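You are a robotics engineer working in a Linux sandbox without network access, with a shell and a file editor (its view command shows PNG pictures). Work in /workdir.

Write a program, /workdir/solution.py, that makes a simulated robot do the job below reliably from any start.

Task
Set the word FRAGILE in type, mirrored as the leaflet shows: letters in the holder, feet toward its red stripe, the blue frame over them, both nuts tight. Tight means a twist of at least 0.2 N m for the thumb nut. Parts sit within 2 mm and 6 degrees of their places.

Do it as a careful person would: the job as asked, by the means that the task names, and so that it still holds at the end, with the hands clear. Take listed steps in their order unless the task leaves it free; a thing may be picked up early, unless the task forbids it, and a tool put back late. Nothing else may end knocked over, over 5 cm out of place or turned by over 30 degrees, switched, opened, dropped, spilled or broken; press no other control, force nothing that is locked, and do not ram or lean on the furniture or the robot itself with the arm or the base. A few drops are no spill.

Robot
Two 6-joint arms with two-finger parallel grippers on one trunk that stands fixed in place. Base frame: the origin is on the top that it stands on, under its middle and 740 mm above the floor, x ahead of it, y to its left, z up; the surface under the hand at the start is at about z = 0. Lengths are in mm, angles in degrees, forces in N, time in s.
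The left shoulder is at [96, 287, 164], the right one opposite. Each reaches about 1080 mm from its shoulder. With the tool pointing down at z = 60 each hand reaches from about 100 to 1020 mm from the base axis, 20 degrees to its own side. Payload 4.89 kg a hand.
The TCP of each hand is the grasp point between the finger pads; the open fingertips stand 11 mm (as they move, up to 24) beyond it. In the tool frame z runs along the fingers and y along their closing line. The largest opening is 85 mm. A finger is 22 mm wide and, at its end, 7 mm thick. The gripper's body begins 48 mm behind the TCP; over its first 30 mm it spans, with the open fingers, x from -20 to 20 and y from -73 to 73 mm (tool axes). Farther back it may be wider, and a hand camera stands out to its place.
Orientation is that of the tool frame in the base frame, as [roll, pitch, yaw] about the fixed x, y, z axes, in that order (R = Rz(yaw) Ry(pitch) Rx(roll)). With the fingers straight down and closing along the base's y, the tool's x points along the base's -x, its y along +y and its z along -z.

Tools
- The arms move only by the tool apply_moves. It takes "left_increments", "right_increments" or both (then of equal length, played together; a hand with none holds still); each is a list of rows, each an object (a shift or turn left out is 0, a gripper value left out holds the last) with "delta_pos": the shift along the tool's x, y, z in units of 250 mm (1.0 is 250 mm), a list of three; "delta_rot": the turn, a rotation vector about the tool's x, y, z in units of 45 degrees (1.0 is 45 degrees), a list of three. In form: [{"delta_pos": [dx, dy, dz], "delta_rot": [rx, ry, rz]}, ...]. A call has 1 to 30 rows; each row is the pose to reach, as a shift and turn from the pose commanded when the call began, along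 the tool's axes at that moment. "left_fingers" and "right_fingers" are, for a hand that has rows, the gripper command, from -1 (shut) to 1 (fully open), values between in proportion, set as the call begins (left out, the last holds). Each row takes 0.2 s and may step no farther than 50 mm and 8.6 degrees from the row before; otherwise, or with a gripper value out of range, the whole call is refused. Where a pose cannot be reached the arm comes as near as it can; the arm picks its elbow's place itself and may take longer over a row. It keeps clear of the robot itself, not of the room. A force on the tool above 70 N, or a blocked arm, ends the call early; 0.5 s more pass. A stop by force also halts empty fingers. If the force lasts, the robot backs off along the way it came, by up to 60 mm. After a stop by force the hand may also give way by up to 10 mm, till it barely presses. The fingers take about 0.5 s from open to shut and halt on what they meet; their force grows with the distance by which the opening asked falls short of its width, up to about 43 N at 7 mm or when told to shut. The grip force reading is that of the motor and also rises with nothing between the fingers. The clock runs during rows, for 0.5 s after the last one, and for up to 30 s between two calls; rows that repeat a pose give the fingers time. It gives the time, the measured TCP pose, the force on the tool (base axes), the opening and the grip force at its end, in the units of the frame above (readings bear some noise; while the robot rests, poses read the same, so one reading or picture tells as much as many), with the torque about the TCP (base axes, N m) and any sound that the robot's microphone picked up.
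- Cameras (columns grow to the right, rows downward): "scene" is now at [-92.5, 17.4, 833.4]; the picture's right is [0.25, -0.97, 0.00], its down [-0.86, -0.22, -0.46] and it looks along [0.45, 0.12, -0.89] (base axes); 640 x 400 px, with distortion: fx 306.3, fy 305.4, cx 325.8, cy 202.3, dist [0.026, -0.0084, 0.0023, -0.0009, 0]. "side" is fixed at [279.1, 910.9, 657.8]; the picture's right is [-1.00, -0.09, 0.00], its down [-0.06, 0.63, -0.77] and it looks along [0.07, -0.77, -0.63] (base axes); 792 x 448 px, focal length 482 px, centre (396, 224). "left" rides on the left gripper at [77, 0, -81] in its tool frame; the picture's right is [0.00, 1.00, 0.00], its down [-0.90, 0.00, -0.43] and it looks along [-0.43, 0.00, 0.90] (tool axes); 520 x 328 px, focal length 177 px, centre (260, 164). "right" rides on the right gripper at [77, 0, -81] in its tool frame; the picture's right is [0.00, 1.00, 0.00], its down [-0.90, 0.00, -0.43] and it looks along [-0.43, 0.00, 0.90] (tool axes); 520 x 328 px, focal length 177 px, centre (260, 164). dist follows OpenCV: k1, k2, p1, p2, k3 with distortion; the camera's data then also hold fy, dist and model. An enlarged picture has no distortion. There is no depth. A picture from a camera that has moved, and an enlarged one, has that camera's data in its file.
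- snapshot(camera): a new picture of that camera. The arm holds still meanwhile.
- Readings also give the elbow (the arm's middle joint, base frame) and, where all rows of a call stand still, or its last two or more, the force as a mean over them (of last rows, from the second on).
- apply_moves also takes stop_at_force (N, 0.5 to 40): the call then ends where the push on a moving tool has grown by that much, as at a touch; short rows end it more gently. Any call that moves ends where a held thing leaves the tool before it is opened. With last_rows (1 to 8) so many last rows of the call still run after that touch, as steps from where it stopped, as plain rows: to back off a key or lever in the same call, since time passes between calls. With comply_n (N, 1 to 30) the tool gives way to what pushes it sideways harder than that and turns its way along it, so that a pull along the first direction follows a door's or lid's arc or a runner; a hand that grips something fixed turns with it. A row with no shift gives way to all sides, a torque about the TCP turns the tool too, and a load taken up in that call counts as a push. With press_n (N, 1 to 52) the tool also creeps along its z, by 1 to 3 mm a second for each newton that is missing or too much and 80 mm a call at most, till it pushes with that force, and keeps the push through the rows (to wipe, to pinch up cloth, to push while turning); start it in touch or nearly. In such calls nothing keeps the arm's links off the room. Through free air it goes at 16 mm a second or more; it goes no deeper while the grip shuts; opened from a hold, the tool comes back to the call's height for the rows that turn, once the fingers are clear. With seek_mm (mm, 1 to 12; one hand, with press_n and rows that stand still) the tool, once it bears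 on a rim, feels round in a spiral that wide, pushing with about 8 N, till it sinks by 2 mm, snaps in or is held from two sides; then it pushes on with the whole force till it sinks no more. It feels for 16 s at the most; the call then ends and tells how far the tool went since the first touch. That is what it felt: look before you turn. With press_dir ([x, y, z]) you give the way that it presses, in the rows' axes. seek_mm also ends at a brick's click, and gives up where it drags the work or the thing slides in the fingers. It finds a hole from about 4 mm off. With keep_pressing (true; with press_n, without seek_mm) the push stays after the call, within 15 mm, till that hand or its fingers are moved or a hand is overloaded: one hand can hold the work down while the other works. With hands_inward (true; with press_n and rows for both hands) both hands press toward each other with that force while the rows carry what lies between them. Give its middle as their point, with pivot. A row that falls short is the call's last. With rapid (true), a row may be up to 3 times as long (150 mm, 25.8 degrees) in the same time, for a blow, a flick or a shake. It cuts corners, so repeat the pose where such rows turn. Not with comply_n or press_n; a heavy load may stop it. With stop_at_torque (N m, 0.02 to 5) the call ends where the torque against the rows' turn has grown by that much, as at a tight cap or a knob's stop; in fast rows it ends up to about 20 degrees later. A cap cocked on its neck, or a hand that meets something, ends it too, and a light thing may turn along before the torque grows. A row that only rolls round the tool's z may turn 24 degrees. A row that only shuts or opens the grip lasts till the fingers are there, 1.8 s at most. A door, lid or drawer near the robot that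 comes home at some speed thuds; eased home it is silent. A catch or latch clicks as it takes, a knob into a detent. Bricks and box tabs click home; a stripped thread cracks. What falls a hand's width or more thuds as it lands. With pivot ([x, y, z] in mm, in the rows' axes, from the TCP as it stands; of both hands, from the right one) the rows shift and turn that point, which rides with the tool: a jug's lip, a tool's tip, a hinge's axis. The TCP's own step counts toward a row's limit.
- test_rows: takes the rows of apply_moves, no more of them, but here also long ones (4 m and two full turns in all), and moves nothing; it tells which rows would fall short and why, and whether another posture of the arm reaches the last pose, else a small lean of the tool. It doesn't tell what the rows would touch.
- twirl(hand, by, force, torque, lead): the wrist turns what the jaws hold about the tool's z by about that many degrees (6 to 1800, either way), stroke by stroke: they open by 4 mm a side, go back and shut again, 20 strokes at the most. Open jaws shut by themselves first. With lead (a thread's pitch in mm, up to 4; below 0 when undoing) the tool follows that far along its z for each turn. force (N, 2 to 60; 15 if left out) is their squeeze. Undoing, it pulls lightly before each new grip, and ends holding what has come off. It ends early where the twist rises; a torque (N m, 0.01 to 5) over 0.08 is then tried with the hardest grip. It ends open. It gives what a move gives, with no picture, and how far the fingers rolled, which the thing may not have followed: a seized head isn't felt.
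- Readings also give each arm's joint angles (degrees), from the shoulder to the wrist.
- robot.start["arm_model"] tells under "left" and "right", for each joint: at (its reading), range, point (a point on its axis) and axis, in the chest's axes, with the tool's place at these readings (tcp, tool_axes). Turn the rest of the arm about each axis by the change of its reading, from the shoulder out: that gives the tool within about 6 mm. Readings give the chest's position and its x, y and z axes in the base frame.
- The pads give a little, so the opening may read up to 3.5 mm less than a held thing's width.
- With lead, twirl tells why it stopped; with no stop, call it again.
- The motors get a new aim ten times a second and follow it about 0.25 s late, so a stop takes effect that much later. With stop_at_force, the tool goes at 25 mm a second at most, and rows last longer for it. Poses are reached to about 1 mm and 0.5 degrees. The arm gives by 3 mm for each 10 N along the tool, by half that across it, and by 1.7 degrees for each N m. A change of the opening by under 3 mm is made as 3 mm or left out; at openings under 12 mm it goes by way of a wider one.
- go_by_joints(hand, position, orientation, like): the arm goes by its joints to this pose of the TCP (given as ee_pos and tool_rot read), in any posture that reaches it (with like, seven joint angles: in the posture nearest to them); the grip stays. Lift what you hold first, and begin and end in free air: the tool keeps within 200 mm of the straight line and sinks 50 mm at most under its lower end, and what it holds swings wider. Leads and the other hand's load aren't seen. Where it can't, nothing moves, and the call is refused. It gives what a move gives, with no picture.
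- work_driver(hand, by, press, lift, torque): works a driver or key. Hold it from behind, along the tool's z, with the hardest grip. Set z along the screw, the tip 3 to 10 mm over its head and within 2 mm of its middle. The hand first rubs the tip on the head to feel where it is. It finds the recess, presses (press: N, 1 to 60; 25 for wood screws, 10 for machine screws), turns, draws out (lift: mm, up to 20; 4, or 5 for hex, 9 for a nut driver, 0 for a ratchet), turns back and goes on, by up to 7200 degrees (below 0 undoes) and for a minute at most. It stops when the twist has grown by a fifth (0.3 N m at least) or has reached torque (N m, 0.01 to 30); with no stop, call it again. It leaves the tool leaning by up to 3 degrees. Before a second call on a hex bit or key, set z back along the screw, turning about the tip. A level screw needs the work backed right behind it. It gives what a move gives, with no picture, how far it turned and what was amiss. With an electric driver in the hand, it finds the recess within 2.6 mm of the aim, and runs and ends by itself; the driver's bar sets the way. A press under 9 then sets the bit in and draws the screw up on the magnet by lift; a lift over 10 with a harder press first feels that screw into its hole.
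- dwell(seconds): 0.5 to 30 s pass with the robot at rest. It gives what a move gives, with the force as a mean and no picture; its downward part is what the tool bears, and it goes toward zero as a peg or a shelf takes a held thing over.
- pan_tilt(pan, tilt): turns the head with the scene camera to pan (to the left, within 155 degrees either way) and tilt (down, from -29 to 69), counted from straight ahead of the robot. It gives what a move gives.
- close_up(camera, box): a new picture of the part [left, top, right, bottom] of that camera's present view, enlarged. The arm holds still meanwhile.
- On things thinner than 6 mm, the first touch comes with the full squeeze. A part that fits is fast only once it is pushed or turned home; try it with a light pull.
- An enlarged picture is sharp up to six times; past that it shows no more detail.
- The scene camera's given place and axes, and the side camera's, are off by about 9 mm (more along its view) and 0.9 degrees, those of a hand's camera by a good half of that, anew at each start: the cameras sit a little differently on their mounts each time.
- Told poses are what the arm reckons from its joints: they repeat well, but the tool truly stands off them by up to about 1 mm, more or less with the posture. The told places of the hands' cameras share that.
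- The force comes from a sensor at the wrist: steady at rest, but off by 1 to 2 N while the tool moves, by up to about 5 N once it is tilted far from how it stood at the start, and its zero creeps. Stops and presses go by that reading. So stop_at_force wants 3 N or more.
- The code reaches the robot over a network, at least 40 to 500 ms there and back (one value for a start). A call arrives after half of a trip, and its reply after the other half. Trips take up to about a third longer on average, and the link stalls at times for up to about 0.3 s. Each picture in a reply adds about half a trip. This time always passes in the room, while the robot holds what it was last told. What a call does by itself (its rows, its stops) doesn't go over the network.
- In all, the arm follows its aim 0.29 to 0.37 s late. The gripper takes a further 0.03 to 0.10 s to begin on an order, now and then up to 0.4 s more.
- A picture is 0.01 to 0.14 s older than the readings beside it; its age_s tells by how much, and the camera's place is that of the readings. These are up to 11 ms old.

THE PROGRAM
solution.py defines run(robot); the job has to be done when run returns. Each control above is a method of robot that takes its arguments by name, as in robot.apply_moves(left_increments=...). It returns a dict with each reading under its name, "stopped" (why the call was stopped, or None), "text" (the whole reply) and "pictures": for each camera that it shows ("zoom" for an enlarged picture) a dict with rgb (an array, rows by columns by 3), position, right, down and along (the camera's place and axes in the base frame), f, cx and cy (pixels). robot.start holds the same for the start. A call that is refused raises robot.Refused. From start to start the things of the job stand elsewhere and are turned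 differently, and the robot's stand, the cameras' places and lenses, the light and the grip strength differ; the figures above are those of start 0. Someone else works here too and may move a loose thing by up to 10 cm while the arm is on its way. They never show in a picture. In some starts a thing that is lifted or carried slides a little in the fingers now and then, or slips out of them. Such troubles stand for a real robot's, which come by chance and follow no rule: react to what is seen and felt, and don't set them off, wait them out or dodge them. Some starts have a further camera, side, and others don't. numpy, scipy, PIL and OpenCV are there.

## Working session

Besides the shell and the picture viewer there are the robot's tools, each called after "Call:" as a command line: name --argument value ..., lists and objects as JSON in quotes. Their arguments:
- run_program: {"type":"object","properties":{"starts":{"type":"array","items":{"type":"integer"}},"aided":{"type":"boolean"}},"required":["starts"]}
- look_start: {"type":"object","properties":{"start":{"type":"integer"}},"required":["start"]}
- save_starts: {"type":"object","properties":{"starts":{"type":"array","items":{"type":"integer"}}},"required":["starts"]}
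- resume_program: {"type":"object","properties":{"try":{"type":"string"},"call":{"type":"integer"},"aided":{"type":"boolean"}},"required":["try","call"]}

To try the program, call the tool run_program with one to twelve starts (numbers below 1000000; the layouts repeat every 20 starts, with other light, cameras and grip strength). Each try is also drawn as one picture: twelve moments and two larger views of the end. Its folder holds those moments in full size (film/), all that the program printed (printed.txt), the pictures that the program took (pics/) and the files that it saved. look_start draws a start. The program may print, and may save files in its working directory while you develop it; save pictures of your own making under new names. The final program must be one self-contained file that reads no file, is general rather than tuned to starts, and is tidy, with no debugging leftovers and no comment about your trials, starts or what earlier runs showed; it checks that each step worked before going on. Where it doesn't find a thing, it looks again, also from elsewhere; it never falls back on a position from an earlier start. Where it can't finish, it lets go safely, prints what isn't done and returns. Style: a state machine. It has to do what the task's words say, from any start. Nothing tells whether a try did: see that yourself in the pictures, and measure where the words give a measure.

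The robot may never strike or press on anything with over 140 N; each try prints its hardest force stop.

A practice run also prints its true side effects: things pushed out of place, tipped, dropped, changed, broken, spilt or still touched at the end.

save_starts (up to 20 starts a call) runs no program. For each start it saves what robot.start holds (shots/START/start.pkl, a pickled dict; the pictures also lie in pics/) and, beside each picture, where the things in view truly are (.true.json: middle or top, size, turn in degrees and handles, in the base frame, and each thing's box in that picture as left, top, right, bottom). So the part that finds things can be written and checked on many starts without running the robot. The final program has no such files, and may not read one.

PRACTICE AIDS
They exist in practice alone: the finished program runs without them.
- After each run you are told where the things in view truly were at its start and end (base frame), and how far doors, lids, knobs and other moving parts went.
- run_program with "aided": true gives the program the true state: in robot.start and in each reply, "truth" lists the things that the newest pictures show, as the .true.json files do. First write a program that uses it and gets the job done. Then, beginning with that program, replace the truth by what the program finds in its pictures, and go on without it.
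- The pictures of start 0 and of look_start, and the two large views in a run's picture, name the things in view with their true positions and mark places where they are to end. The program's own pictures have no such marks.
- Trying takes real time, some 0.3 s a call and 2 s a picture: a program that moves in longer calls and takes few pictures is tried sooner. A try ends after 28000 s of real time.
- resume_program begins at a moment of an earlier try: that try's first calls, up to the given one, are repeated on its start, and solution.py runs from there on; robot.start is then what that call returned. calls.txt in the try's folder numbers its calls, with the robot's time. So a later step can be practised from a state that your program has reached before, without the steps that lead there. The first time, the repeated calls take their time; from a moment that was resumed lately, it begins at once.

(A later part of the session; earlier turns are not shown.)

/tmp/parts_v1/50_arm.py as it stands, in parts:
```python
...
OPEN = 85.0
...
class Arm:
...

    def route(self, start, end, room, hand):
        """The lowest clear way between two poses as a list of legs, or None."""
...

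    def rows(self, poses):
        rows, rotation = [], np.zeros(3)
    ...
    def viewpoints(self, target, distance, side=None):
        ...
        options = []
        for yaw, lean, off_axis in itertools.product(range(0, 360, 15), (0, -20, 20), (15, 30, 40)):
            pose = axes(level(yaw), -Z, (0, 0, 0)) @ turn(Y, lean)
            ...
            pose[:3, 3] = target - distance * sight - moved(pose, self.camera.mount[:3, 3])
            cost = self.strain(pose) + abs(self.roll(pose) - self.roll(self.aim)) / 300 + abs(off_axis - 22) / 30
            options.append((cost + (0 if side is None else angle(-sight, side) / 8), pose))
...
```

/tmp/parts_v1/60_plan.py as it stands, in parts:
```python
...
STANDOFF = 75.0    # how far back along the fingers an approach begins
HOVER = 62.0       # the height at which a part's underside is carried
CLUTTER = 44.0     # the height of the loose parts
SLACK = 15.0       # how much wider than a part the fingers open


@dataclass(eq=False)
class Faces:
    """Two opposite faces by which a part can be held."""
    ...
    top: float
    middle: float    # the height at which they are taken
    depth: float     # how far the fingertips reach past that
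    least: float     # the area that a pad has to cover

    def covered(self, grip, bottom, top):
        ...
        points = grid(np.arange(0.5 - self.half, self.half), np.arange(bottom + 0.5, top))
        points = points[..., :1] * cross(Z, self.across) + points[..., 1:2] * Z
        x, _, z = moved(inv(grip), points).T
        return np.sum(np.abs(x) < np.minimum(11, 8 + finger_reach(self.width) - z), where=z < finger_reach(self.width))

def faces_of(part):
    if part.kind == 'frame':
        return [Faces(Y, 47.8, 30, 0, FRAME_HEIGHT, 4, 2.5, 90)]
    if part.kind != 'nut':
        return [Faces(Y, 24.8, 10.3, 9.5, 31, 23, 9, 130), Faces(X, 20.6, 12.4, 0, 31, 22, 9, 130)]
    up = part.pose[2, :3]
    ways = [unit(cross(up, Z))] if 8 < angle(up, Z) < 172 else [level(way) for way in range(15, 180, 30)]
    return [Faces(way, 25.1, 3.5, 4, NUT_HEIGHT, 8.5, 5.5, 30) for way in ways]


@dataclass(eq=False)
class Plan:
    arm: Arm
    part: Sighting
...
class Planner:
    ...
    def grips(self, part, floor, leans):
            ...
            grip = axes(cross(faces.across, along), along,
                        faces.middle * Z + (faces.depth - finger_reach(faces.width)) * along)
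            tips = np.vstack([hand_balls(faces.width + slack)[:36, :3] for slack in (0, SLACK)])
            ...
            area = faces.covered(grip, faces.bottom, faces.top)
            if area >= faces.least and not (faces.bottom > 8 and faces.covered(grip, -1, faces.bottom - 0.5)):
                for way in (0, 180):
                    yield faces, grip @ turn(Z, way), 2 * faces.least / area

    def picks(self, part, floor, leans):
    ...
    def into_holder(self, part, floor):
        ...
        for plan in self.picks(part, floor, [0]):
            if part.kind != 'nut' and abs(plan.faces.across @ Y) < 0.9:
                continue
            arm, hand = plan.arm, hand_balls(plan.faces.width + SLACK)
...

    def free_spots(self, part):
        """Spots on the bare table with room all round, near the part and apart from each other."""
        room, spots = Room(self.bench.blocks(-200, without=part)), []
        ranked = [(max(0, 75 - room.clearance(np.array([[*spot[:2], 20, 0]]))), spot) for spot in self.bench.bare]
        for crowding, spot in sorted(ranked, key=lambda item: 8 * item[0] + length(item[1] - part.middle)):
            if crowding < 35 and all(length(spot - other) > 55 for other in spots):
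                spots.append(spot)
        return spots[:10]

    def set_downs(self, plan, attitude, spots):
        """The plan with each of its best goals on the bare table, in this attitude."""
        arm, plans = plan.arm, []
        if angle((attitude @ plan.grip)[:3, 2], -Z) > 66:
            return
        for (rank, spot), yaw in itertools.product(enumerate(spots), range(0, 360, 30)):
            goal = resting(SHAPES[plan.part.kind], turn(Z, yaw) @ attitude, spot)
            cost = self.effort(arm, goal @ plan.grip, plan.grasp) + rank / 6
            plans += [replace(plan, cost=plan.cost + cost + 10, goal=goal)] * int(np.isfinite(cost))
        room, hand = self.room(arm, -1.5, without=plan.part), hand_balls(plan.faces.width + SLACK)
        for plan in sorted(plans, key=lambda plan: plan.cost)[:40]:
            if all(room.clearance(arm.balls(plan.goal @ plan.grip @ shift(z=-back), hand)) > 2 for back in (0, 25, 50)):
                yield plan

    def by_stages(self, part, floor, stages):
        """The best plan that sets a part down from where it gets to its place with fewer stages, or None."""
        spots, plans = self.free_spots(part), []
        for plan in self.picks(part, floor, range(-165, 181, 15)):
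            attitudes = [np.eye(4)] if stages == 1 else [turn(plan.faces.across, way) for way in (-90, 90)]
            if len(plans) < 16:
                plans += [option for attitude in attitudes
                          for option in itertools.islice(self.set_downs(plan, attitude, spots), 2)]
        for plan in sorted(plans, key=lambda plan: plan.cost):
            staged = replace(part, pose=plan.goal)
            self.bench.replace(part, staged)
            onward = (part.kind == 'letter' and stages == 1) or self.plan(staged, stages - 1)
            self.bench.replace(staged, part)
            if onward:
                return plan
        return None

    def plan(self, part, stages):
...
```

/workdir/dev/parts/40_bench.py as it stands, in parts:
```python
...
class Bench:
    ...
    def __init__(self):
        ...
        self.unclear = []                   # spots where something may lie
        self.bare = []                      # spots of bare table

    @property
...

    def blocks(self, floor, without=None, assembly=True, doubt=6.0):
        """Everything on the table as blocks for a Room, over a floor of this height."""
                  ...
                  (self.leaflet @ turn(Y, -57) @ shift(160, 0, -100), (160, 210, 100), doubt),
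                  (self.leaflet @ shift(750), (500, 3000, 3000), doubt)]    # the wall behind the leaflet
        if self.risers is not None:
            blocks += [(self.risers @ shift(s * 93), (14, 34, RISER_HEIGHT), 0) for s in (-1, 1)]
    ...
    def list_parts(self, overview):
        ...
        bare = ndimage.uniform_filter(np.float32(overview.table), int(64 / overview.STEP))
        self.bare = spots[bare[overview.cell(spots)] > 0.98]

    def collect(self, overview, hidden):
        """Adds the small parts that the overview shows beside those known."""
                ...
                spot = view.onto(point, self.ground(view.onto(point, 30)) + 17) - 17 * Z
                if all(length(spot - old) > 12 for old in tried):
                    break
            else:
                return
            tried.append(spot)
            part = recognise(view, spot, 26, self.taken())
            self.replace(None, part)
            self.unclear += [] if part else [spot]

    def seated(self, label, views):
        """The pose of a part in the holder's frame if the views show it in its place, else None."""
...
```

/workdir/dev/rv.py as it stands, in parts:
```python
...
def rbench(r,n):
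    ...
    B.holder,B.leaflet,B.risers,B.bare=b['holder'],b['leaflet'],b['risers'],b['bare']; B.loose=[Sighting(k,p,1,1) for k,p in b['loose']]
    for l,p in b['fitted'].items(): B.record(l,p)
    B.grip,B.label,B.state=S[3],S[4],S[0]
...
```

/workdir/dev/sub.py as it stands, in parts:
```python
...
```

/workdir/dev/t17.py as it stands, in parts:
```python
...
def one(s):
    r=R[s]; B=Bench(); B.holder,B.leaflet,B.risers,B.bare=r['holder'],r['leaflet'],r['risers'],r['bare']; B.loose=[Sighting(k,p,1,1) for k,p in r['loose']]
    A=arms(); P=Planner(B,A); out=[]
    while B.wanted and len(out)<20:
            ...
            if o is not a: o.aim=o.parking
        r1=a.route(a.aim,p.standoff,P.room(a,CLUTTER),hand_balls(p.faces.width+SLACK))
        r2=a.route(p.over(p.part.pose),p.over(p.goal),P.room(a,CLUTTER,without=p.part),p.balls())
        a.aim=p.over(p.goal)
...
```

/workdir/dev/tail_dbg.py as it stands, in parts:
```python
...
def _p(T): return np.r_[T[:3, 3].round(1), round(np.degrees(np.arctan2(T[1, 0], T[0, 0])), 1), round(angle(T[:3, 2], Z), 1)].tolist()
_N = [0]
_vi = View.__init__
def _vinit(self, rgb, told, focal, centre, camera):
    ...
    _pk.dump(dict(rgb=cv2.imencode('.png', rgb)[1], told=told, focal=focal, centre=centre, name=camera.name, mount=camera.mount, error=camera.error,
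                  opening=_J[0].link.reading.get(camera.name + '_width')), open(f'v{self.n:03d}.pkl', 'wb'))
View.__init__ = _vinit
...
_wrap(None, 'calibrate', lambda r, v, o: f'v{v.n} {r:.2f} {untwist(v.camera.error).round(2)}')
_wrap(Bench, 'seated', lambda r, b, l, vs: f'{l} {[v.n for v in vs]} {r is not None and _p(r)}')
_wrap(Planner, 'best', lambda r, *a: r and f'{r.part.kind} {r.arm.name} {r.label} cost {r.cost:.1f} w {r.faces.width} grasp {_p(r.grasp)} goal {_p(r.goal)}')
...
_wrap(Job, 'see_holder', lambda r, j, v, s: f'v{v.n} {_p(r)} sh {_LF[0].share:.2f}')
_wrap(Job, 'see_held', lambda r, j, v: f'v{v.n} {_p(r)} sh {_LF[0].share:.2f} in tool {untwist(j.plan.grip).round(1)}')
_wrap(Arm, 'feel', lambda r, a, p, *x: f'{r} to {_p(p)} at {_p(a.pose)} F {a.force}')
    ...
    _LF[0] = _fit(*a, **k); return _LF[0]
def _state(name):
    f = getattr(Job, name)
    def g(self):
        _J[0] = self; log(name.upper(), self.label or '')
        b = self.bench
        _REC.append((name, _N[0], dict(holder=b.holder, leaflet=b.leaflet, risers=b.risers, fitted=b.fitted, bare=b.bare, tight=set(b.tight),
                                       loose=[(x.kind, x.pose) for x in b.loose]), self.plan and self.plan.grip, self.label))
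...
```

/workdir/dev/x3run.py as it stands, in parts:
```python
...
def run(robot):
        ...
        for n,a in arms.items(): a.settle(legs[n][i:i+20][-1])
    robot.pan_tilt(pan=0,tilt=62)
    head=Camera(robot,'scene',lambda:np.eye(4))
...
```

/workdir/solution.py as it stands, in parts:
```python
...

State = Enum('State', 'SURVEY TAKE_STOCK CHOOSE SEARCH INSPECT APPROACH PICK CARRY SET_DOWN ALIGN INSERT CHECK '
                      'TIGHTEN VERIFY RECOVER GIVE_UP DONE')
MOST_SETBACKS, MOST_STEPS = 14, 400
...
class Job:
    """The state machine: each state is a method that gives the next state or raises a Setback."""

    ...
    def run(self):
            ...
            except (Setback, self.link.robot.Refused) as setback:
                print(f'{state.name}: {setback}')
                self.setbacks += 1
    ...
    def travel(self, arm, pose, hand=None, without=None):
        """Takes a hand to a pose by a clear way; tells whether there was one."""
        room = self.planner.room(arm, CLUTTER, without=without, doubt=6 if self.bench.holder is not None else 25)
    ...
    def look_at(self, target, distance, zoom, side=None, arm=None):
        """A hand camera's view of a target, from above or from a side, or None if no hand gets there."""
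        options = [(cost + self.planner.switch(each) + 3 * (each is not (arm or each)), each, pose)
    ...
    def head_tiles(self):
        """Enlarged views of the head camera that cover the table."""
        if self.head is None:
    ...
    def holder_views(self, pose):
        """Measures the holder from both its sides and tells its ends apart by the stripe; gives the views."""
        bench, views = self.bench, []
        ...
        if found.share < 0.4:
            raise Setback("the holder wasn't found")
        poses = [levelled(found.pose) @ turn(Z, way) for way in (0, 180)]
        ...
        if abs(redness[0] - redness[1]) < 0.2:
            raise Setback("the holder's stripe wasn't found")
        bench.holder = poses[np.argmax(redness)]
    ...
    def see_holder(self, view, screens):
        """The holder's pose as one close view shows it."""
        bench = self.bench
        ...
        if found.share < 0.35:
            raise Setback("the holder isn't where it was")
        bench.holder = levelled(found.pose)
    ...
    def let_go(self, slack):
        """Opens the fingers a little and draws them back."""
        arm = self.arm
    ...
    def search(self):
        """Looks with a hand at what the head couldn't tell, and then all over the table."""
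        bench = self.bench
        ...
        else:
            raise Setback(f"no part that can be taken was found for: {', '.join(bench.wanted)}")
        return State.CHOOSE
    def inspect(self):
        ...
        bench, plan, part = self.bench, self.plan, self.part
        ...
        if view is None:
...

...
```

```bash
cd /workdir/dev; python - <<'E'
from sub import *
# ---------------- bench
sub('40_bench.py','''        self.bare = []                      # spots of bare table
''','''        self.refuted = []                   # spots where a close look didn't bear out what was seen from afar
        self.bare = self.boards = None      # spots of bare table, and of the boards on it
''')
sub('40_bench.py','''                  (self.leaflet @ shift(750), (500, 3000, 3000), doubt)]    # the wall behind the leaflet
''','''                  (self.leaflet @ shift(750), (500, 3000, 3000), doubt),     # the wall behind the leaflet
                  (self.leaflet @ shift(130, 1070), (160, 500, 280), doubt)]    # the leaflet of the next bench
''')
sub('40_bench.py','''        self.bare = spots[bare[overview.cell(spots)] > 0.98]
''','''        self.bare = spots[bare[overview.cell(spots)] > 0.98]
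        self.boards = overview.POINTS[::2, ::2][overview.opened(overview.warm, 8)[::2, ::2]]
''')
sub('40_bench.py','''                if all(length(spot - old) > 12 for old in tried):
                    break
            else:
                return
            tried.append(spot)
            part = recognise(view, spot, 26, self.taken())
            self.replace(None, part)
            self.unclear += [] if part else [spot]
''','''                behind, aside, _ = moved(inv(self.leaflet), spot)
                if all(length(spot - old) > 12 for old in tried) and (behind < 0 or abs(aside) > 215):
                    break
            else:
                return
            tried.append(spot)
            part = recognise(view, spot, 26, self.taken())
            if part and all(length(part.middle - old) > 12 for old in self.refuted):
                self.loose.append(part)
            else:
                self.unclear.append(spot)
''')
between('40_bench.py','    def seated(self',None,'''    def seated(self, label, views, read=True):
        """The pose of a part in the holder's frame if the views show it in its place, else None.

        A letter's face must not read wrong; with `read` it has to be legible as well.
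        """
        kind = kind_of(label)
        heights = (0, 3, 6) if kind == 'nut' else (0,)
        starts = [shift(z=z) @ self.holder @ self.fitted.get(label, PLACES[label]) for z in heights]
        screens = self.screens(but=label) + [(SHAPES['holder'], self.holder)]
        spread = (1.5, 1.5, 1.2, 0.7, 0.7, 8 if kind == 'nut' else 2)
        found = best_fit(fit(SHAPES[kind], start, views, spread, screens=screens) for start in starts)
        if kind in WORD:
            faces = filter(None, (read_face(found.pose, view) for view in views))
            score, _, name, facing = max(faces, key=lambda face: face[0], default=(0, 0, None, None))
            if (read or score > 0.7) and (name != kind or gap(facing, found.pose)[1] > 90):
                return None
        pose = inv(self.holder) @ found.pose
        offset = np.abs(pose[:3, 3] - PLACES[label][:3, 3])
        level_enough = angle(pose[:3, 2], Z) < (1.2 if kind == 'frame' else 5)
        placed = offset[:2].max() < 2 and offset[2] < 2 + heights[-1] and level_enough
        return pose if found.share > 0.47 and placed else None


''')
# ---------------- arm
between('50_arm.py','    def route(self','    def rows(self','''    def routes(self, start, end, room, hand):
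        """Clear ways between two poses, each a list of legs: straight and curved, as low as may be, then the high road."""
        ends = [(pose[:3, 3], room.clearance(self.balls(pose, hand)) - 1) for pose in (start, end)]

        def clear(pose):
            margin = min(12, *(least + 0.1 * length(pose[:3, 3] - place) for place, least in ends))
            return room.clearance(self.balls(pose, hand)) >= margin

        def passable(legs):
            poses = [start] + sum(legs, [])
            halves = [shift(*(b - a)[:3, 3] / 2) @ a for a, b in zip(poses, poses[1:])]
            return all(np.isfinite(self.strain(pose)) for pose in poses[3:]) and all(map(clear, poses + halves))

        bends = [[], [1]] if all(self.side * self.posture(pose)[1] > -100 for pose in (start, end)) else []
        for height in HEIGHTS:
            for arcs in list(bends):
                legs = self.legs([start, raised(start, height), raised(end, height), end], arcs)
                if passable(legs):
                    bends.remove(arcs)
                    yield legs
        yield from itertools.islice(filter(passable, (self.high_road(start, end, h) for h in HEIGHTS[2:])), 1)

''')
sub('50_arm.py','''(0, -20, 20), (15, 30, 40)):''','''(0, -20, 20), (15, 26, 40)):''')
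sub('50_arm.py','''abs(off_axis - 22) / 30''','''abs(off_axis - 18) / 15''')
# ---------------- plan
sub('60_plan.py','HOVER = 62.0 ','HOVER = 68.0 ')
sub('60_plan.py','''SLACK = 15.0       # how much wider than a part the fingers open
''','''SLACK = 15.0       # how much wider than a part the fingers open
STAGE = 10.0       # the cost of a stop on the table
''')
sub('60_plan.py','''    middle: float    # the height at which they are taken
    depth: float     # how far the fingertips reach past that
    least: float     # the area that a pad has to cover
''','''    middle: tuple    # the point between them at which they are taken
    depth: float     # how far the fingertips reach past that
    least: float     # the area that a pad has to cover
    final: bool      # whether the part can be fitted by them
''')
sub('60_plan.py','''        points = points[..., :1] * cross(Z, self.across) + points[..., 1:2] * Z
''','''        points = points[..., :1] * cross(Z, self.across) + points[..., 1:2] * Z + (*self.middle[:2], 0)
''')
between('60_plan.py','def faces_of','@dataclass(eq=False)\nclass Plan:','''def faces_of(part):
    if part.kind == 'frame':
        return [Faces(Y, width, 30, 0, FRAME_HEIGHT, (x, y, 4), 2.5, 90 - abs(x) / 9, x == y == 0)
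                for x in (0, -35, 35) for y, width in ((0, 47.8), (-18.7, 10.4), (18.7, 10.4))]
    if part.kind != 'nut':
        return [Faces(Y, 24.8, 10.3, 9.5, 31, (0, 0, 23), 9, 130, True),
                Faces(X, 20.6, 12.4, 0, 31, (0, 0, 22), 9, 130, False)]
    up = part.pose[2, :3]
    ways = [unit(cross(up, Z))] if 8 < angle(up, Z) < 172 else [level(way) for way in range(15, 180, 30)]
    return [Faces(way, 25.1, 3.5, 4, NUT_HEIGHT, (0, 0, 8.5), 5.5, 30, True) for way in ways]


''')
sub('60_plan.py','90 - abs(x) / 9,','90,')
sub('60_plan.py','''                        faces.middle * Z + (faces.depth''','''                        faces.middle + (faces.depth''')
sub('60_plan.py','''            if area >= faces.least and not (faces.bottom > 8 and faces.covered(grip, -1, faces.bottom - 0.5)):
                for way in (0, 180):
                    yield faces, grip @ turn(Z, way), 2 * faces.least / area
''','''            if area < faces.least or (faces.bottom > 8 and faces.covered(grip, -1, faces.bottom - 0.5)):
                continue
            if not self.bench.on_boards(moved(part.pose @ grip, tips)):
                for way in (0, 180):
                    yield faces, grip @ turn(Z, way), 2 * faces.least / area + length(faces.middle[:2]) / 30
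''')
sub('60_plan.py','''            if part.kind != 'nut' and abs(plan.faces.across @ Y) < 0.9:
''','''            if not plan.faces.final:
''')
sub('40_bench.py','''    def blocks(self, floor''','''    def on_boards(self, points):
        """Whether any of the points lies where a board is."""
        low = points[points[:, 2] < BOARD_HEIGHT + 0.5, None, :2]
        return (length(low - self.boards[:, :2]) < 4).any()

    def blocks(self, floor''')
between('60_plan.py','    def free_spots',None,'''    def free_spots(self, part):
        """Spots on the bare table with room all round, near the part and apart from each other."""
        room, spots = Room(self.bench.blocks(-200, without=part)), []
        ranked = [(max(0, 75 - room.clearance(np.array([[*spot[:2], 20, 0]]))), spot) for spot in self.bench.bare]
        for crowding, spot in sorted(ranked, key=lambda item: 8 * item[0] + length(item[1] - part.middle)):
            if crowding < 35 and all(length(spot - other) > 55 for other in spots):
                spots.append(spot)
        return spots[:10]

    def set_downs(self, plan, attitude, spots):
        """The plan with each of its best goals off the holder, in this attitude."""
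        arm, shape, plans = plan.arm, SHAPES[plan.part.kind], []
        if angle((attitude @ plan.grip)[:3, 2], -Z) > 66:
            return
        goals = [(rank / 6, resting(shape, turn(Z, yaw) @ attitude, spot))
                 for rank, spot in enumerate(spots) for yaw in range(0, 360, 30)]
        if plan.part.kind == 'frame':
            goals += [(-1, self.bench.risers @ shift(z=RISER_HEIGHT) @ turn(Z, way)) for way in (0, 180)]
        for cost, goal in goals:
            cost += plan.cost + self.effort(arm, goal @ plan.grip, plan.grasp)
            plans += [replace(plan, cost=cost, goal=goal)] * int(np.isfinite(cost))
        room, hand = self.room(arm, -1.5, without=plan.part), hand_balls(plan.faces.width + SLACK)
        body = np.c_[shape.points[::5], np.zeros(len(shape.points[::5]))]
        for plan in sorted(plans, key=lambda plan: plan.cost)[:40]:
            balls = [arm.balls(plan.goal @ plan.grip @ shift(z=-back), hand) for back in (0, 25, 50)]
            balls.append(np.c_[moved(plan.goal, body[:, :3]) + 3 * Z, body[:, 3]])
            if room.clearance(np.vstack(balls)) > 2:
                yield plan

    def by_stages(self, part, floor, stages):
        """The best plan that sets a part down from where it gets to its place with fewer stages, or None."""
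        spots, plans = self.free_spots(part), []
        for plan in self.picks(part, floor, [0] if part.kind == 'frame' else range(-165, 181, 15)):
            attitudes = [np.eye(4)] if stages == 1 else [turn(plan.faces.across, way) for way in (-90, 90)]
            if len(plans) < 16:
                plans += [option for attitude in attitudes
                          for option in itertools.islice(self.set_downs(plan, attitude, spots), 2)]
        for plan in sorted(plans, key=lambda plan: plan.cost):
            staged = replace(part, pose=plan.goal)
            self.bench.replace(part, staged)
            onward = (part.kind == 'letter' and stages == 1) or self.plan(staged, stages - 1)
            self.bench.replace(staged, part)
            if onward:
                return replace(plan, cost=plan.cost + STAGE * stages)
        return None

    def plan(self, part, stages):
        """A plan that needs this many stops off the holder, or None. The fingertips stay high if they can."""
        if stages > 1 and part.kind == 'frame':
            return None
        lowest = moved(part.pose, SHAPES[part.kind].corners)[:, 2].min()
        for floor in (BOARD_HEIGHT + 1, 1.5)[:1 + (lowest < 3)]:
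            plan = self.by_stages(part, floor, stages) if stages else self.into_holder(part, floor)
            if plan:
                return plan
        return None

    def best(self, parts):
        plans = []
        for stages in range(3):
            plans += filter(None, (self.plan(part, stages) for part in parts))
            if any(plan.cost < STAGE * (stages + 1) + 2 for plan in plans):
                break
        return min(plans, key=lambda plan: plan.cost, default=None)


''')
E
cat > parts/70_job.py <<'E'
# ---------------------------------------------------------------- the job

State = Enum('State', 'SURVEY TAKE_STOCK CHOOSE SEARCH INSPECT APPROACH PICK CARRY SET_DOWN ALIGN INSERT CHECK '
                      'TIGHTEN VERIFY RECOVER GIVE_UP DONE')
MOST_SETBACKS, MOST_STEPS, MOST_ATTEMPTS = 18, 600, 4
TORQUE, LEAD = 0.35, 1.0


class Job:
    """The state machine: each state is a method that gives the next state or raises a Setback."""

    def __init__(self, robot):
        self.link = Link(robot)
        self.arms = [Arm(self.link, name) for name in ('left', 'right')]
        self.arm = self.arms[0]
        self.bench = Bench()
        self.planner = Planner(self.bench, self.arms)
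        self.head = self.head_views = self.sighted = None
        self.part = self.plan = self.label = None
        self.views = []                       # of the part that is to be taken
        self.gripped = self.descent = None    # the grip as it was taken; the tool's way from over a place into it
        self.holding, self.swept, self.attempts = False, False, 0

    def run(self):
        state, setbacks = State.SURVEY, 0
        for step in itertools.count():
            try:
                state = getattr(self, state.name.lower())()
            except (Setback, self.link.robot.Refused) as setback:
                print(f'{state.name}: {setback}')
                setbacks += 1
                state = State.DONE if state is State.GIVE_UP else State.RECOVER
            if state is State.DONE:
                return
            if setbacks > MOST_SETBACKS or step > MOST_STEPS:
                state = State.GIVE_UP

    # ---- moving and looking

    def park(self, arm):
        if not arm.parked:
            routes = [] if self.bench.leaflet is None else arm.routes(
                arm.aim, arm.parking, self.planner.room(arm, CLUTTER), hand_balls(arm.opening))
            arm.follow(next(iter(routes), None) or arm.high_road(arm.aim, arm.parking))

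    def travel(self, arm, pose, hand=None):
        """Takes a hand to a pose by a clear way; tells whether there was one."""
        room = self.planner.room(arm, CLUTTER, doubt=6 if self.bench.holder is not None else 25)
        for legs in arm.routes(arm.aim, pose, room, hand_balls(arm.opening) if hand is None else hand):
            for other in self.arms:
                if other is not arm:
                    self.park(other)
            if arm.can_follow(legs):
                self.arm = arm
                arm.follow(legs)
                return True
        return False

    def calibrate_camera(self, arm):
        if not arm.camera.calibrated:
            arm.set_fingers(OPEN)
            view = arm.camera.look(moved(arm.pose, -30 * Z), 1.6)
            arm.camera.calibrated = calibrate(view, OPEN) > 0.6
        return arm.camera.calibrated

    def look_at(self, target, distance, zoom, side=None, arm=None):
        """A hand camera's view of a target, from above or from a side, or None if no hand gets there."""
        options = [(cost + self.planner.switch(each) + 3 * (each is not (arm or each)), each, pose)
                   for each in self.arms for cost, pose in each.viewpoints(target, distance, side)]
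        rooms, tried = {each: self.planner.room(each, CLUTTER, doubt=20) for each in self.arms}, []
        for _, each, pose in sorted(options, key=lambda option: option[0]):
            fresh = len(tried) < 12 and all(other is not each or gap(old, pose)[1] > 35 for other, old in tried)
            if fresh and rooms[each].clearance(each.balls(pose, hand_balls(OPEN))) > 6:
                if self.travel(each, pose) and self.calibrate_camera(each):
                    return each.look(target, zoom)
                tried.append((each, pose))
        return None

    def head_tiles(self):
        """Enlarged views of the head camera that cover the table."""
        if self.head is None:
            self.link.call('pan_tilt', pan=0, tilt=62)
            self.head = Camera(self.link.robot, 'scene', lambda: np.eye(4), (20, 20, 20, 0.08, 0.08, 0.9))
        head = self.head
        pixels = head.pixels(grid(range(0, 661, 30), range(-510, 631, 30))).reshape(-1, 2)
        zoom = min(6, 1600 / head.focal)
        size, overlap = head.size / zoom, 0.074 * head.focal
        low, high = np.maximum(pixels.min(0), 0), np.minimum(pixels.max(0), head.size)
        counts = np.ceil((high - low - overlap) / (size - overlap)).astype(int)
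        centres = np.array(list(itertools.product(*map(np.linspace, low + size / 2, high - size / 2, counts))))
        return [head.enlarge(centre, zoom) for centre in centres
                if (np.abs(pixels - centre) < (size - overlap) / 2).all(1).any()]

    def holder_views(self, pose):
        """Measures the holder from both its sides and tells its ends apart by the stripe; gives the views."""
        bench, views = self.bench, []
        for way in sorted((-1, 1), key=lambda way: way * pose[0, 1]):
            view = self.look_at(moved(pose, 20 * Z), 200, 1.3, unit(Z + 0.6 * way * pose[:3, 1]))
            if view:
                views.append(view)
                pose = locate(bench.assembly, pose, view, 30 if len(views) == 1 else 5, range(-4, 5, 2)).pose
        found = fit(bench.assembly, pose, views, (3, 3, 0.5, 0.1, 0.1, 1))
        if found.share < 0.35:
            raise Setback("the holder wasn't found")
        poses = [levelled(found.pose) @ turn(Z, way) for way in (0, 180)]
        for view in views:
            view.told = poses[0] @ inv(fit(bench.assembly, poses[0], [view], (2, 2, 2, 0.3, 0.3, 0.6)).pose) @ view.told
        redness = [stripe_redness(pose, views) for pose in poses]
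        redness = [0.35 if value is None else value for value in redness]
        if abs(redness[0] - redness[1]) > 0.2:
            bench.holder = poses[np.argmax(redness)]
        elif bench.holder is not None and gap(poses[0], bench.holder)[1] < 45:
            bench.holder = poses[0]
        else:
            raise Setback("the holder's stripe wasn't found")
        return views

    def see_holder(self, view, screens):
        """The holder's pose as one close view shows it."""
        bench, spread = self.bench, (2.5, 2.5, 0.8, 0.12, 0.12, 1)
        found = fit(bench.assembly, bench.holder, [view], spread, screens=screens)
        if found.share < 0.6:
            wider = locate(bench.assembly, bench.holder, view, 40, range(-6, 7, 2), spread, screens)
            found = wider if wider.share > found.share + 0.08 else found
        if found.share < 0.4:
            raise Setback("the holder isn't where it was")
        bench.holder = levelled(found.pose)
        return found.pose

    def see_held(self, view):
        """Measures how the part sits in the fingers; gives its pose, or None if it isn't seen there."""
        found = in_fingers(self.plan.part.kind, self.gripped, view)
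        if found.share < 0.5:
            return None
        self.plan.grip = inv(found.pose) @ view.tool
        return found.pose

    def held_middle(self):
        return moved(self.arm.pose @ inv(self.plan.grip), SHAPES[self.plan.part.kind].middle)

    def lower(self, height):
        """Lowers the held part till it touches, which is expected at about this height."""
        arm = self.arm
        drop = moved(arm.aim @ inv(self.plan.grip), SHAPES[self.plan.part.kind].corners)[:, 2].min() - height
        resting_pose = shift(z=-drop) @ arm.aim
        if not arm.feel(shift(z=min(drop, 14)) @ resting_pose, 4, 5):
            arm.feel(shift(z=-6) @ resting_pose, 1.5, 4)

    def let_go(self, slack):
        """Opens the fingers a little and draws them back."""
        arm = self.arm
        arm.set_fingers(min(arm.opening + slack, OPEN))
        self.holding = False
        arm.go(arm.aim @ shift(z=-55), 20)

    # ---- the states

    def survey(self):
        for arm in self.arms:
            self.park(arm)
            arm.set_fingers(OPEN)
        self.head_views, self.swept = self.head_tiles(), False
        self.sighted = self.bench.sight_holder(Overview(self.head_views))
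        return State.TAKE_STOCK

    def take_stock(self):
        bench = self.bench
        views = self.holder_views(levelled(self.sighted))
        for label in reversed(PLACES):
            if label in bench.fitted or label == self.label:
                bench.record(label, bench.seated(label, views, read=label not in bench.fitted))
        sighted = min((self.sighted @ turn(Z, way) for way in (0, 180)), key=lambda pose: gap(pose, bench.holder)[1])
        view = self.head_views[0]
        self.head.error = inv(view.told) @ bench.holder @ inv(sighted) @ view.pose
        fit(bench.assembly, bench.holder, self.head_views, FIXED, (2, 1.5, 1, 1, 0.7, 0.7), camera=self.head)
        bench.list_parts(Overview(self.head_views))
        return State.CHOOSE

    def choose(self):
        bench = self.bench
        for self.label in NUTS:
            if self.label in bench.fitted and self.label not in bench.tight:
                return State.TIGHTEN
        self.label = None
        if not bench.wanted:
            return State.VERIFY
        self.plan = self.planner.best([part for part in bench.loose if bench.labels(part)])
        if self.plan is None:
            return State.SEARCH
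        self.part = self.plan.part
        return State.INSPECT

    def search(self):
        """Looks with a hand at what the head couldn't tell, and then all over the table."""
        bench = self.bench
        doubtful = [part for part in bench.loose if part.kind == 'letter' or bench.labels(part)]
        for self.part in (part for part in doubtful if not part.inspected):
            self.plan = None
            return State.INSPECT
        self.plan = self.planner.best([part for part in doubtful if bench.needs(part)])
        if self.plan:
            self.part = self.plan.part
            return State.INSPECT
        if bench.unclear:
            spot = bench.unclear.pop(0)
            view = self.look_at(spot + 17 * Z, 175, 2.2)
            bench.replace(None, view and recognise(view, spot, 22, bench.taken()))
        elif not self.swept:
            self.swept = True
            targets = grid((160, 330, 480), (450, 160, -130, -400)).reshape(-1, 3)
            views = filter(None, (self.look_at(target, 290, 1.3) for target in targets))
            bench.collect(Overview(list(views)), np.False_)
        else:
            raise Setback(f"no part that can be taken was found for: {', '.join(bench.wanted)}")
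        return State.CHOOSE

    def inspect(self):
        """A first close look at the part, from another side than the one from which it is to be taken."""
        bench, plan, part = self.bench, self.plan, self.part
        part.inspected, frame = True, part.kind == 'frame'
        sides = [unit(Z + 0.45 * way * plan.grasp[:3, 1]) for way in (-1, 1)] if plan else [None]
        side = min(sides, key=lambda side: min([np.inf] + [
            cost for cost, _ in (plan.arm if plan else self.arm).viewpoints(part.middle, 175, side)]))
        view = self.look_at(part.middle, 230 if frame else 175, 1.3 if frame else 2.2, side, plan and plan.arm)
        if view is None:
            raise Setback(f'no hand gets a view of the {part.kind}')
        bench.replace(part, None)
        spot = part.middle * (1, 1, 0) + bench.ground(part.middle) * Z
        found = refit(part, [view], 25) if frame else recognise(view, spot, 14, bench.taken())
        self.views = [view]
        if found and found.kind == 'letter' and found.pose[2, 2] > -0.5:
            facing = self.look_at(found.middle, 190, 2.6, unit(found.pose[:3, 2] + 0.8 * Z))
            found = facing and refit(found, [view, facing], 6)
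            found = found and (named(found, facing) or found)
            self.views = [facing, view]
        if found is None:
            bench.refuted.append(part.middle)
            raise Setback(f"the {part.kind} isn't where it was seen")
        for label in bench.labels(found):
            if length(found.pose[:3, 3] - moved(bench.holder, PLACES[label][:3, 3])) < 9:
                self.label = label
                if self.confirm(view):
                    return State.CHOOSE
        self.part = replace(found, inspected=True)
        bench.replace(None, self.part)
        return State.APPROACH if bench.needs(self.part) else State.CHOOSE

    def approach(self):
        """Brings the open hand before the part and looks once more, at the part and at its neighbours."""
        bench, arrived = self.bench, None
        for _ in range(10):
            self.plan = plan = self.planner.best([self.part])
            if plan is None:
                return State.CHOOSE
            arm = plan.arm
            if arrived is arm and max(gap(arm.aim, plan.standoff)) < 14:
                arm.set_fingers(plan.faces.width + SLACK)
                return State.PICK
            if not self.travel(arm, plan.standoff):
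                self.planner.failures.append((arm, plan.grasp, np.inf))
                continue
            if not self.calibrate_camera(arm):
                raise Setback(f"the {arm.name} camera doesn't see its fingers")
            arm.set_fingers(plan.faces.width + SLACK)
            view = arm.look(self.part.middle, 1.1 if self.part.kind == 'frame' else 2.2)
            arrived, views = arm, self.views + [view]
            found = refit(self.part, views, 6)
            if found is None:
                raise Setback(f"the {self.part.kind} isn't where it was seen")
            bench.replace(self.part, found)
            self.part = found
            for other in bench.loose:
                if other is not found and other.kind != 'frame' and length(other.middle - found.middle) < 80:
                    bench.replace(other, refit(other, views, 8) or other)
        raise Setback(f'no way to the {self.part.kind} was found')

    def pick(self):
        arm, plan = self.arm, self.plan
        lifted, room = plan.over(plan.part.pose), self.planner.room(arm, CLUTTER, without=plan.part)
        if not any(arm.can_follow([[plan.grasp, lifted], *legs, [plan.goal @ plan.grip]])
                   for legs in arm.routes(lifted, plan.over(plan.goal), room, plan.balls())):
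            self.planner.failures += [(arm, plan.goal @ plan.grip, 6), (arm, plan.grasp, 4)]
            return State.APPROACH
        self.planner.failures.append((arm, plan.grasp, 3))
        arm.go(plan.standoff)
        if arm.feel(plan.grasp, 5, 8) and gap(arm.pose, plan.grasp)[0] > 2.5:
            raise Setback('the fingers met something')
        arm.set_fingers(0)
        if not -3.7 < arm.opening - plan.faces.width < 1.7:
            raise Setback(f'the fingers missed the {plan.part.kind}')
        self.holding, self.label, self.gripped, self.attempts = True, plan.label, plan.grip, 0
        self.bench.replace(plan.part, None)
        return State.CARRY

    def carry(self):
        arm, plan = self.arm, self.plan
        arm.go(plan.over(plan.part.pose), 20)
        if not self.travel(arm, plan.over(plan.goal), plan.balls()):
            raise Setback(f'there is no way on with the {plan.part.kind}')
        return State.ALIGN if plan.label else State.SET_DOWN

    def set_down(self):
        """Sets the part down off the holder, to be taken anew."""
        arm, plan = self.arm, self.plan
        self.see_held(arm.look(self.held_middle(), 1.15 if plan.part.kind == 'frame' else 1.8))
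        pose, hand = plan.goal @ plan.grip, hand_balls(plan.faces.width + SLACK)
        if np.isfinite(arm.strain(pose)) and self.planner.room(arm, -1).clearance(arm.balls(pose, hand)) > 1:
            arm.go(plan.over(plan.goal))
        self.lower(moved(plan.goal, SHAPES[plan.part.kind].corners)[:, 2].min())
        self.bench.replace(None, replace(plan.part, pose=arm.pose @ inv(plan.grip), inspected=False))
        self.let_go(SLACK)
        return State.CHOOSE

    def align(self):
        """Brings the part right over its place, seeing both in one picture."""
        arm, plan, shape = self.arm, self.plan, SHAPES[self.plan.part.kind]
        for _ in range(4):
            view = arm.look(self.held_middle() - 16 * Z, 1.15 if plan.label == 'frame' else 1.8)
            held = self.see_held(view)
            if held is None or angle(held[:3, 2], -view.tool[:3, 2]) > 25:
                raise Setback(f"the {plan.part.kind} doesn't sit right in the fingers")
            holder = self.see_holder(view, [(shape, held)])
            plan.goal = min((holder @ seat for seat in seats(plan.label)), key=lambda goal: gap(goal, held)[1])
            if plan.part.kind == 'nut':
                plan.goal = axes(held[:3, 0], Z, plan.goal[:3, 3])
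            self.descent = inv(view.tool) @ plan.goal @ plan.grip
            underside = shape.corners[shape.corners[:, 2] < 0.1]
            miss = moved(held, underside) - moved(plan.goal, underside)
            if length(miss[:, :2]).max() < 1.2:
                break
            seat = arm.aim @ self.descent
            arm.go(shift(z=HOVER - plan.goal[2, 3]) @ seat)
            self.descent = inv(arm.aim) @ seat
        return State.INSERT

    def insert(self):
        arm, plan = self.arm, self.plan
        seat = arm.aim @ self.descent
        first_touch, seated, force = {'frame': (30, 2.5, 14), 'nut': (12, 7.4, 5)}.get(plan.part.kind, (10, 2.2, 8))
        if not arm.feel(shift(z=first_touch) @ seat, 5, 6):
            arm.feel(shift(z=-2.5) @ seat, 1.5, force)
        height = arm.pose[2, 3] - seat[2, 3]
        if height > seated:
            self.attempts += 1
            arm.go(shift(z=HOVER - plan.goal[2, 3]) @ seat, 10)
            if self.attempts == MOST_ATTEMPTS:
                raise Setback(f'the {plan.label} stops {height:.0f} mm above its place')
            return State.ALIGN
        if plan.part.kind == 'nut':
            self.bench.record(plan.label, shift(z=height) @ PLACES[plan.label])
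            arm.set_fingers(plan.faces.width + 11)
            self.holding = False
            return State.TIGHTEN
        self.let_go(11)
        return State.CHECK

    def confirm(self, view):
        """Records the part that is being fitted if the view shows it in its place; tells whether it does."""
        bench, label = self.bench, self.label
        self.see_holder(view, [(SHAPES[kind_of(label)], bench.holder @ PLACES[label])])
        bench.record(label, bench.seated(label, [view]))
        return label in bench.fitted

    def check(self):
        label = self.label
        middle = moved(self.bench.holder @ PLACES[label], SHAPES[kind_of(label)].middle)
        if not self.confirm(self.arm.look(middle, 1.1 if label == 'frame' else 1.8)):
            raise Setback(f"the {label} isn't in its place")
        return State.CHOOSE

    def tighten(self):
        bench, label = self.bench, self.label
        above = PLACES[label][:3, 3] + (6.5 + finger_reach(25)) * Z
        if length(self.arm.aim[:3, 3] - moved(bench.holder, above)) > 25:
            options = [(arm, arm.rolled(moved(bench.holder, above + 50 * Z), -Z, roll))
                       for arm in self.arms for roll in (-90, 0, 90)]
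            options.sort(key=lambda option: self.planner.effort(*option))
            if not any(self.travel(arm, pose) and self.calibrate_camera(arm) for arm, pose in options):
                raise Setback(f'no hand gets to the {label}')
            self.arm.set_fingers(40)
            self.see_holder(self.arm.look(moved(bench.holder, above - 24 * Z), 1.8), [])
        arm, centre = self.arm, moved(bench.holder, above)
        for _ in range(6):
            pose = arm.rolled(centre, -Z, arm.roll(arm.aim))
            if arm.feel(pose, 5, 10) and gap(arm.pose, pose)[0] > 3:
                raise Setback(f'the fingers met something at the {label}')
            stopped = self.link.call('twirl', hand=arm.name, by=1800, lead=LEAD, torque=TORQUE)
            arm.aim = arm.pose
            centre[:2] = arm.pose[:2, 3]
            if stopped:
                break
        self.let_go(4)
        down = self.confirm(arm.look(centre - 24 * Z, 1.8)) and bench.fitted[label][2, 3] < PLACES[label][2, 3] + 1.8
        if not (down and 'torque asked' in (stopped or '')):
            raise Setback(f"the {label} isn't tight: {stopped or 'it turns freely'}")
        bench.tight.add(label)
        return State.CHOOSE

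    def verify(self):
        bench = self.bench
        views = self.holder_views(bench.holder)
        amiss = [label for label in PLACES if bench.seated(label, views, read=False) is None]
        for arm in self.arms:
            self.park(arm)
        print(f"Not seen in place: {', '.join(amiss)}." if amiss else f'{WORD} is set, framed and clamped.')
        return State.DONE

    def recover(self):
        """Puts back what the hand still holds and draws it clear."""
        arm, plan = self.arm, self.plan
        arm.aim = arm.pose
        if self.holding and arm.opening > 5:
            self.holding = False
            arm.go(raised(arm.aim, plan.over(arm.aim @ inv(plan.grip))[2, 3]), 10)
            back = shift(*(plan.part.middle - self.held_middle())[:2]) @ arm.aim
            if not self.travel(arm, plan.over(plan.part.pose), plan.balls()):
                self.travel(arm, back, plan.balls())
            self.lower(moved(plan.part.pose, SHAPES[plan.part.kind].corners)[:, 2].min())
        self.holding = False
        if arm.aim[2, 3] < CLUTTER + 50:
            arm.set_fingers(min(arm.opening + 11, plan.faces.width + SLACK) if plan else arm.opening)
            for way in (-arm.aim[:3, 2], Z, unit(arm.parking[:3, 3] - arm.aim[:3, 3])):
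                if not arm.feel(shift(*55 * way) @ arm.aim, 8, 12):
                    break
        return State.SURVEY

    def give_up(self):
        bench = self.bench
        undone = [label for label in PLACES if label not in (bench.tight if label in NUTS else bench.fitted)]
        print(f"Giving up. Not done: {', '.join(undone) or 'the last check'}.")
        self.recover()
        for arm in self.arms:
            self.park(arm)
        return State.DONE


def run(robot):
    Job(robot).run()
E
python - <<'E'
s=open('/workdir/dev/tail_dbg.py').read()
s=s.replace("opening=_J[0].link.reading.get(camera.name + '_width')),","opening=_J[0].link.reading.get(camera.name + '_width'), truth=_TR[0]),")
s=s.replace("_N = [0]\n","""_N = [0]; _TR = [None]
class _R:
    def __init__(s, r): s.r = r
    def __getattr__(s, n):
        f = getattr(s.r, n)
        if n not in ('close_up', 'test_rows', 'apply_moves', 'twirl'): return f
        def g(**k):
            if n == 'apply_moves' and DROPS and _J[0] and _J[0].holding and _ST[0] in ('carry', 'align'):
                j = _J[0]; kind, where = DROPS[0]
                if j.plan.part.kind == kind:
                    DROPS.pop(0); a = j.arm; j.holding = False; a.go(j.plan.over(j.plan.part.pose), 20); j.holding = True
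                    j.travel(a, j.bench.holder @ where @ j.plan.grip, j.plan.balls()); a.set_fingers(70); a.set_fingers(0)
                    raise Setback('practice drop')
            r = f(**k)
            if n == 'close_up': _TR[0] = r.get('truth')
            if n == 'test_rows' and 'every row is in reach' not in r['text']: log('   test_rows', len(list(k.values())[0]), r['text'][:260].replace('\\n', ' '))
            if r.get('sound') or 'sound' in r['text']: log('   sound', r.get('sound') or r['text'][r['text'].index('sound'):][:100])
            return r
        return g
_ST = [None]; DROPS = []
def run(robot):
    Job(_R(robot)).run()
""")
s=s.replace("_J[0] = self; log(name.upper(), self.label or '')","_J[0] = self; _ST[0] = name; log(name.upper(), self.label or '')")
s=s.replace("bare=b.bare,","bare=b.bare, boards=b.boards if name == 'choose' and _REC[-1][0] == 'take_stock' else None,")
s=s.replace("lambda r, b, l, vs: f'{l} {[v.n for v in vs]} {r is not None and _p(r)}'","lambda r, b, l, vs, **k: f'{l} {[v.n for v in vs]} {r is not None and _p(r)} sh {_BF[0].share:.2f}'")
s=s.replace("""f'v{v.n} {_p(r)} sh {_LF[0].share:.2f} in tool {untwist(j.plan.grip).round(1)}')""","""f'v{v.n} {r is not None and _p(r)} sh {_IF[0].share:.2f} slid {(moved(inv(j.plan.grip), SHAPES[j.plan.part.kind].middle) - moved(inv(j.gripped), SHAPES[j.plan.part.kind].middle)).round(1)} {untwist(inv(j.plan.grip) @ j.gripped)[4]:.1f}d')""")
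s=s.replace("def _state(name):","""_BF = [None]; _IF = [None]; _bf = best_fit; _inf = in_fingers
def best_fit(x):
    _BF[0] = _bf(x); return _BF[0]
def in_fingers(*a):
    _IF[0] = _inf(*a); return _IF[0]
_ins = Job.insert
def _insert(j):
    n = j.attempts; z = (j.arm.aim @ j.descent)[2, 3]; r = _ins(j)
    if j.attempts > n: print('retry', j.label)
    return r
Job.insert = _insert
def _state(name):""")
open('/workdir/dev/tail_dbg.py','w').write(s)
s=open('/workdir/dev/rv.py').read()
s=s.replace("    for l,p in b['fitted'].items()","    B.boards=([s[2].get('boards') for s in pickle.load(open(f'{rundir(r)}/states.pkl','rb')) if s[1]<n and s[2].get('boards') is not None] or [np.zeros((1,3))])[-1]\n    for l,p in b['fitted'].items()")
open('/workdir/dev/rv.py','w').write(s)
s=open('/workdir/dev/t17.py').read()
s=s.replace("    A=arms();","    B.boards=np.zeros((1,3)); A=arms();").replace("r1=a.route(a.aim,p.standoff,P.room(a,CLUTTER),hand_balls(p.faces.width+SLACK))","r1=next(a.routes(a.aim,p.standoff,P.room(a,CLUTTER),hand_balls(p.faces.width+SLACK)),None)").replace("r2=a.route(p.over(p.part.pose),p.over(p.goal),P.room(a,CLUTTER,without=p.part),p.balls())","r2=next(a.routes(p.over(p.part.pose),p.over(p.goal),P.room(a,CLUTTER,without=p.part),p.balls()),None)")
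open('/workdir/dev/t17.py','w').write(s)
E
./mk.sh; export OMP_NUM_THREADS=1; python t17.py | cut -c1-420
```

```text
1929 ../solution.py
101 Gl(1,36,6,0s) Il(2,8,8,0s) Ll(2,14,14,0s) El(2,13,13,0s) Rl(2,5,20,0s) Fl[stage lean 15>15 tilt>0 w21 at [520. 400.]](12,12,6,1s) Fl(2,13,11,0s) Al[stage lean 25>60 tilt>0 w25 at [240. 200.]](17,5,16,0s) Al(3,8,7,0s) framel(3,15,10,0s) nutl(1,7,4,0s) nutl(2,5,10,0s)
108 Er(1,39,3,0s) Lr(2,13,13,0s) Rr(2,12,12,0s) Gr(2,9,33,0s) Fl(4,28,24,0s) Il(3,10,8,0s) Ar[stage lean 30>60 tilt>0 w25 at [180. 220.]](19,X,17,0s) Ar(2,8,21,0s) framer(2,13,13,0s) nutr(1,7,5,0s) nutr(2,6,12,0s)
110 Er(2,39,22,0s) Rr(3,13,13,0s) Il(4,32,13,0s) Gl(2,10,33,0s) Al(2,12,13,0s) Ll[stage lean 33>15 tilt>90 w25 at [289. 204.]](24,9,8,1s) Fl[stage lean 30>30 tilt>0 w21 at [220. 340.]](14,10,5,0s) Fr(3,42,8,0s) Lr[stage lean 30>60 tilt>0 w25 at [240. 260.]](17,10,15,0s) Lr(2,8,33,0s) framer(2,5,5,0s) nutr(2,7,7,0s) nutr(4,12,14,0s)
115 Rr(1,40,6,0s) Ir(2,8,9,0s) Fr(2,15,15,0s) Gr(2,18,18,0s) Lr(2,12,12,0s) Er(2,13,13,0s) Al(4,26,16,0s) framel(2,8,8,0s) nutl(1,6,5,0s) nutr(7,28,16,0s)
100 El(1,39,3,0s) Fl(1,10,10,0s) Ll(2,6,6,0s) Gl(2,14,12,0s) Al(2,9,26,0s) Rr(3,44,7,0s) Il(5,29,9,0s) framel(2,11,11,0s) nutl(1,7,5,0s) nutl(2,4,10,0s)
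102 Er(1,39,3,0s) Fr(1,5,6,0s) Rr(2,9,8,0s) Lr(2,4,25,0s) Ir(2,7,8,0s) Gr(2,8,17,0s) NONE ['A']
103 Gr(1,37,4,0s) Fr(2,7,7,0s) Ir(2,8,8,0s) Ar(2,6,6,0s) Rr(2,18,18,0s) Er(3,7,19,0s) Ll(4,39,10,0s) framel(2,6,6,0s) nutl(2,7,8,0s) nutl(2,9,8,0s)
104 Ar(1,37,4,0s) Ir(2,9,8,0s) Rr(2,6,8,0s) Fr(2,6,19,0s) Gr(2,6,19,0s) Ll(3,37,11,0s) Er(6,X,15,0s) framer(3,12,12,0s) nutr(3,8,5,0s) nutl(3,42,11,0s)
105 Gr(1,40,4,0s) Er(1,5,5,0s) Rr(2,6,7,0s) Ir(2,9,7,0s) Fr(2,3,26,0s) Ar(3,35,12,0s) Ll(4,34,23,0s) framel(3,13,13,0s) nutl(1,7,4,0s) nutl[stage lean 4>30 tilt>0 w25 at [ 140. -300.]](12,7,5,0s) nutl(3,5,12,0s)
106 Ar(1,40,5,0s) Ir(2,8,9,0s) Fr(2,13,13,0s) Rr(2,5,22,0s) Er(2,19,8,0s) Lr(4,12,25,0s) Gl[stage lean 45>45 tilt>0 w25 at [380. 400.]](19,24,15,0s) Gl(2,6,10,0s) framel(2,12,12,0s) nutl(1,7,4,0s) nutl(2,5,10,0s)
107 Ar(2,40,7,0s) Ir(2,8,9,0s) Fr(2,X,8,0s) Rr(2,5,22,0s) Er(3,14,14,0s) Lr(3,13,13,0s) Gl(5,44,32,0s) framel(3,15,10,0s) nutl(2,8,6,0s) nutr(5,27,11,0s)
109 Fr(1,38,8,0s) Ir(2,8,8,0s) Lr(2,17,17,0s) Rr(2,13,13,0s) Gr(2,8,23,0s) Ar(2,7,17,0s) El(4,38,13,0s) framel(2,6,6,0s) nutl(2,8,7,0s) nutl(2,7,8,0s)
111 Gl(1,35,9,0s) Il(2,8,7,0s) Al(2,9,10,0s) Fl(2,14,14,0s) Rl(2,8,22,0s) Ll(3,8,6,0s) Er(3,40,19,0s) framer(3,11,14,0s) nutr(1,7,5,0s) nutr(2,6,10,0s)
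116 Fr(1,37,3,0s) Ir(2,7,8,0s) Er(2,8,9,0s) Lr(2,8,16,0s) Rr(3,15,15,0s) Ar(3,4,25,0s) Gr[stage lean 15>15 tilt>0 w21 at [520. 240.]](12,8,2,0s) Gr(2,13,9,0s) framer(2,6,6,0s) nutr(2,9,8,0s) nutr(5,14,16,0s)
```

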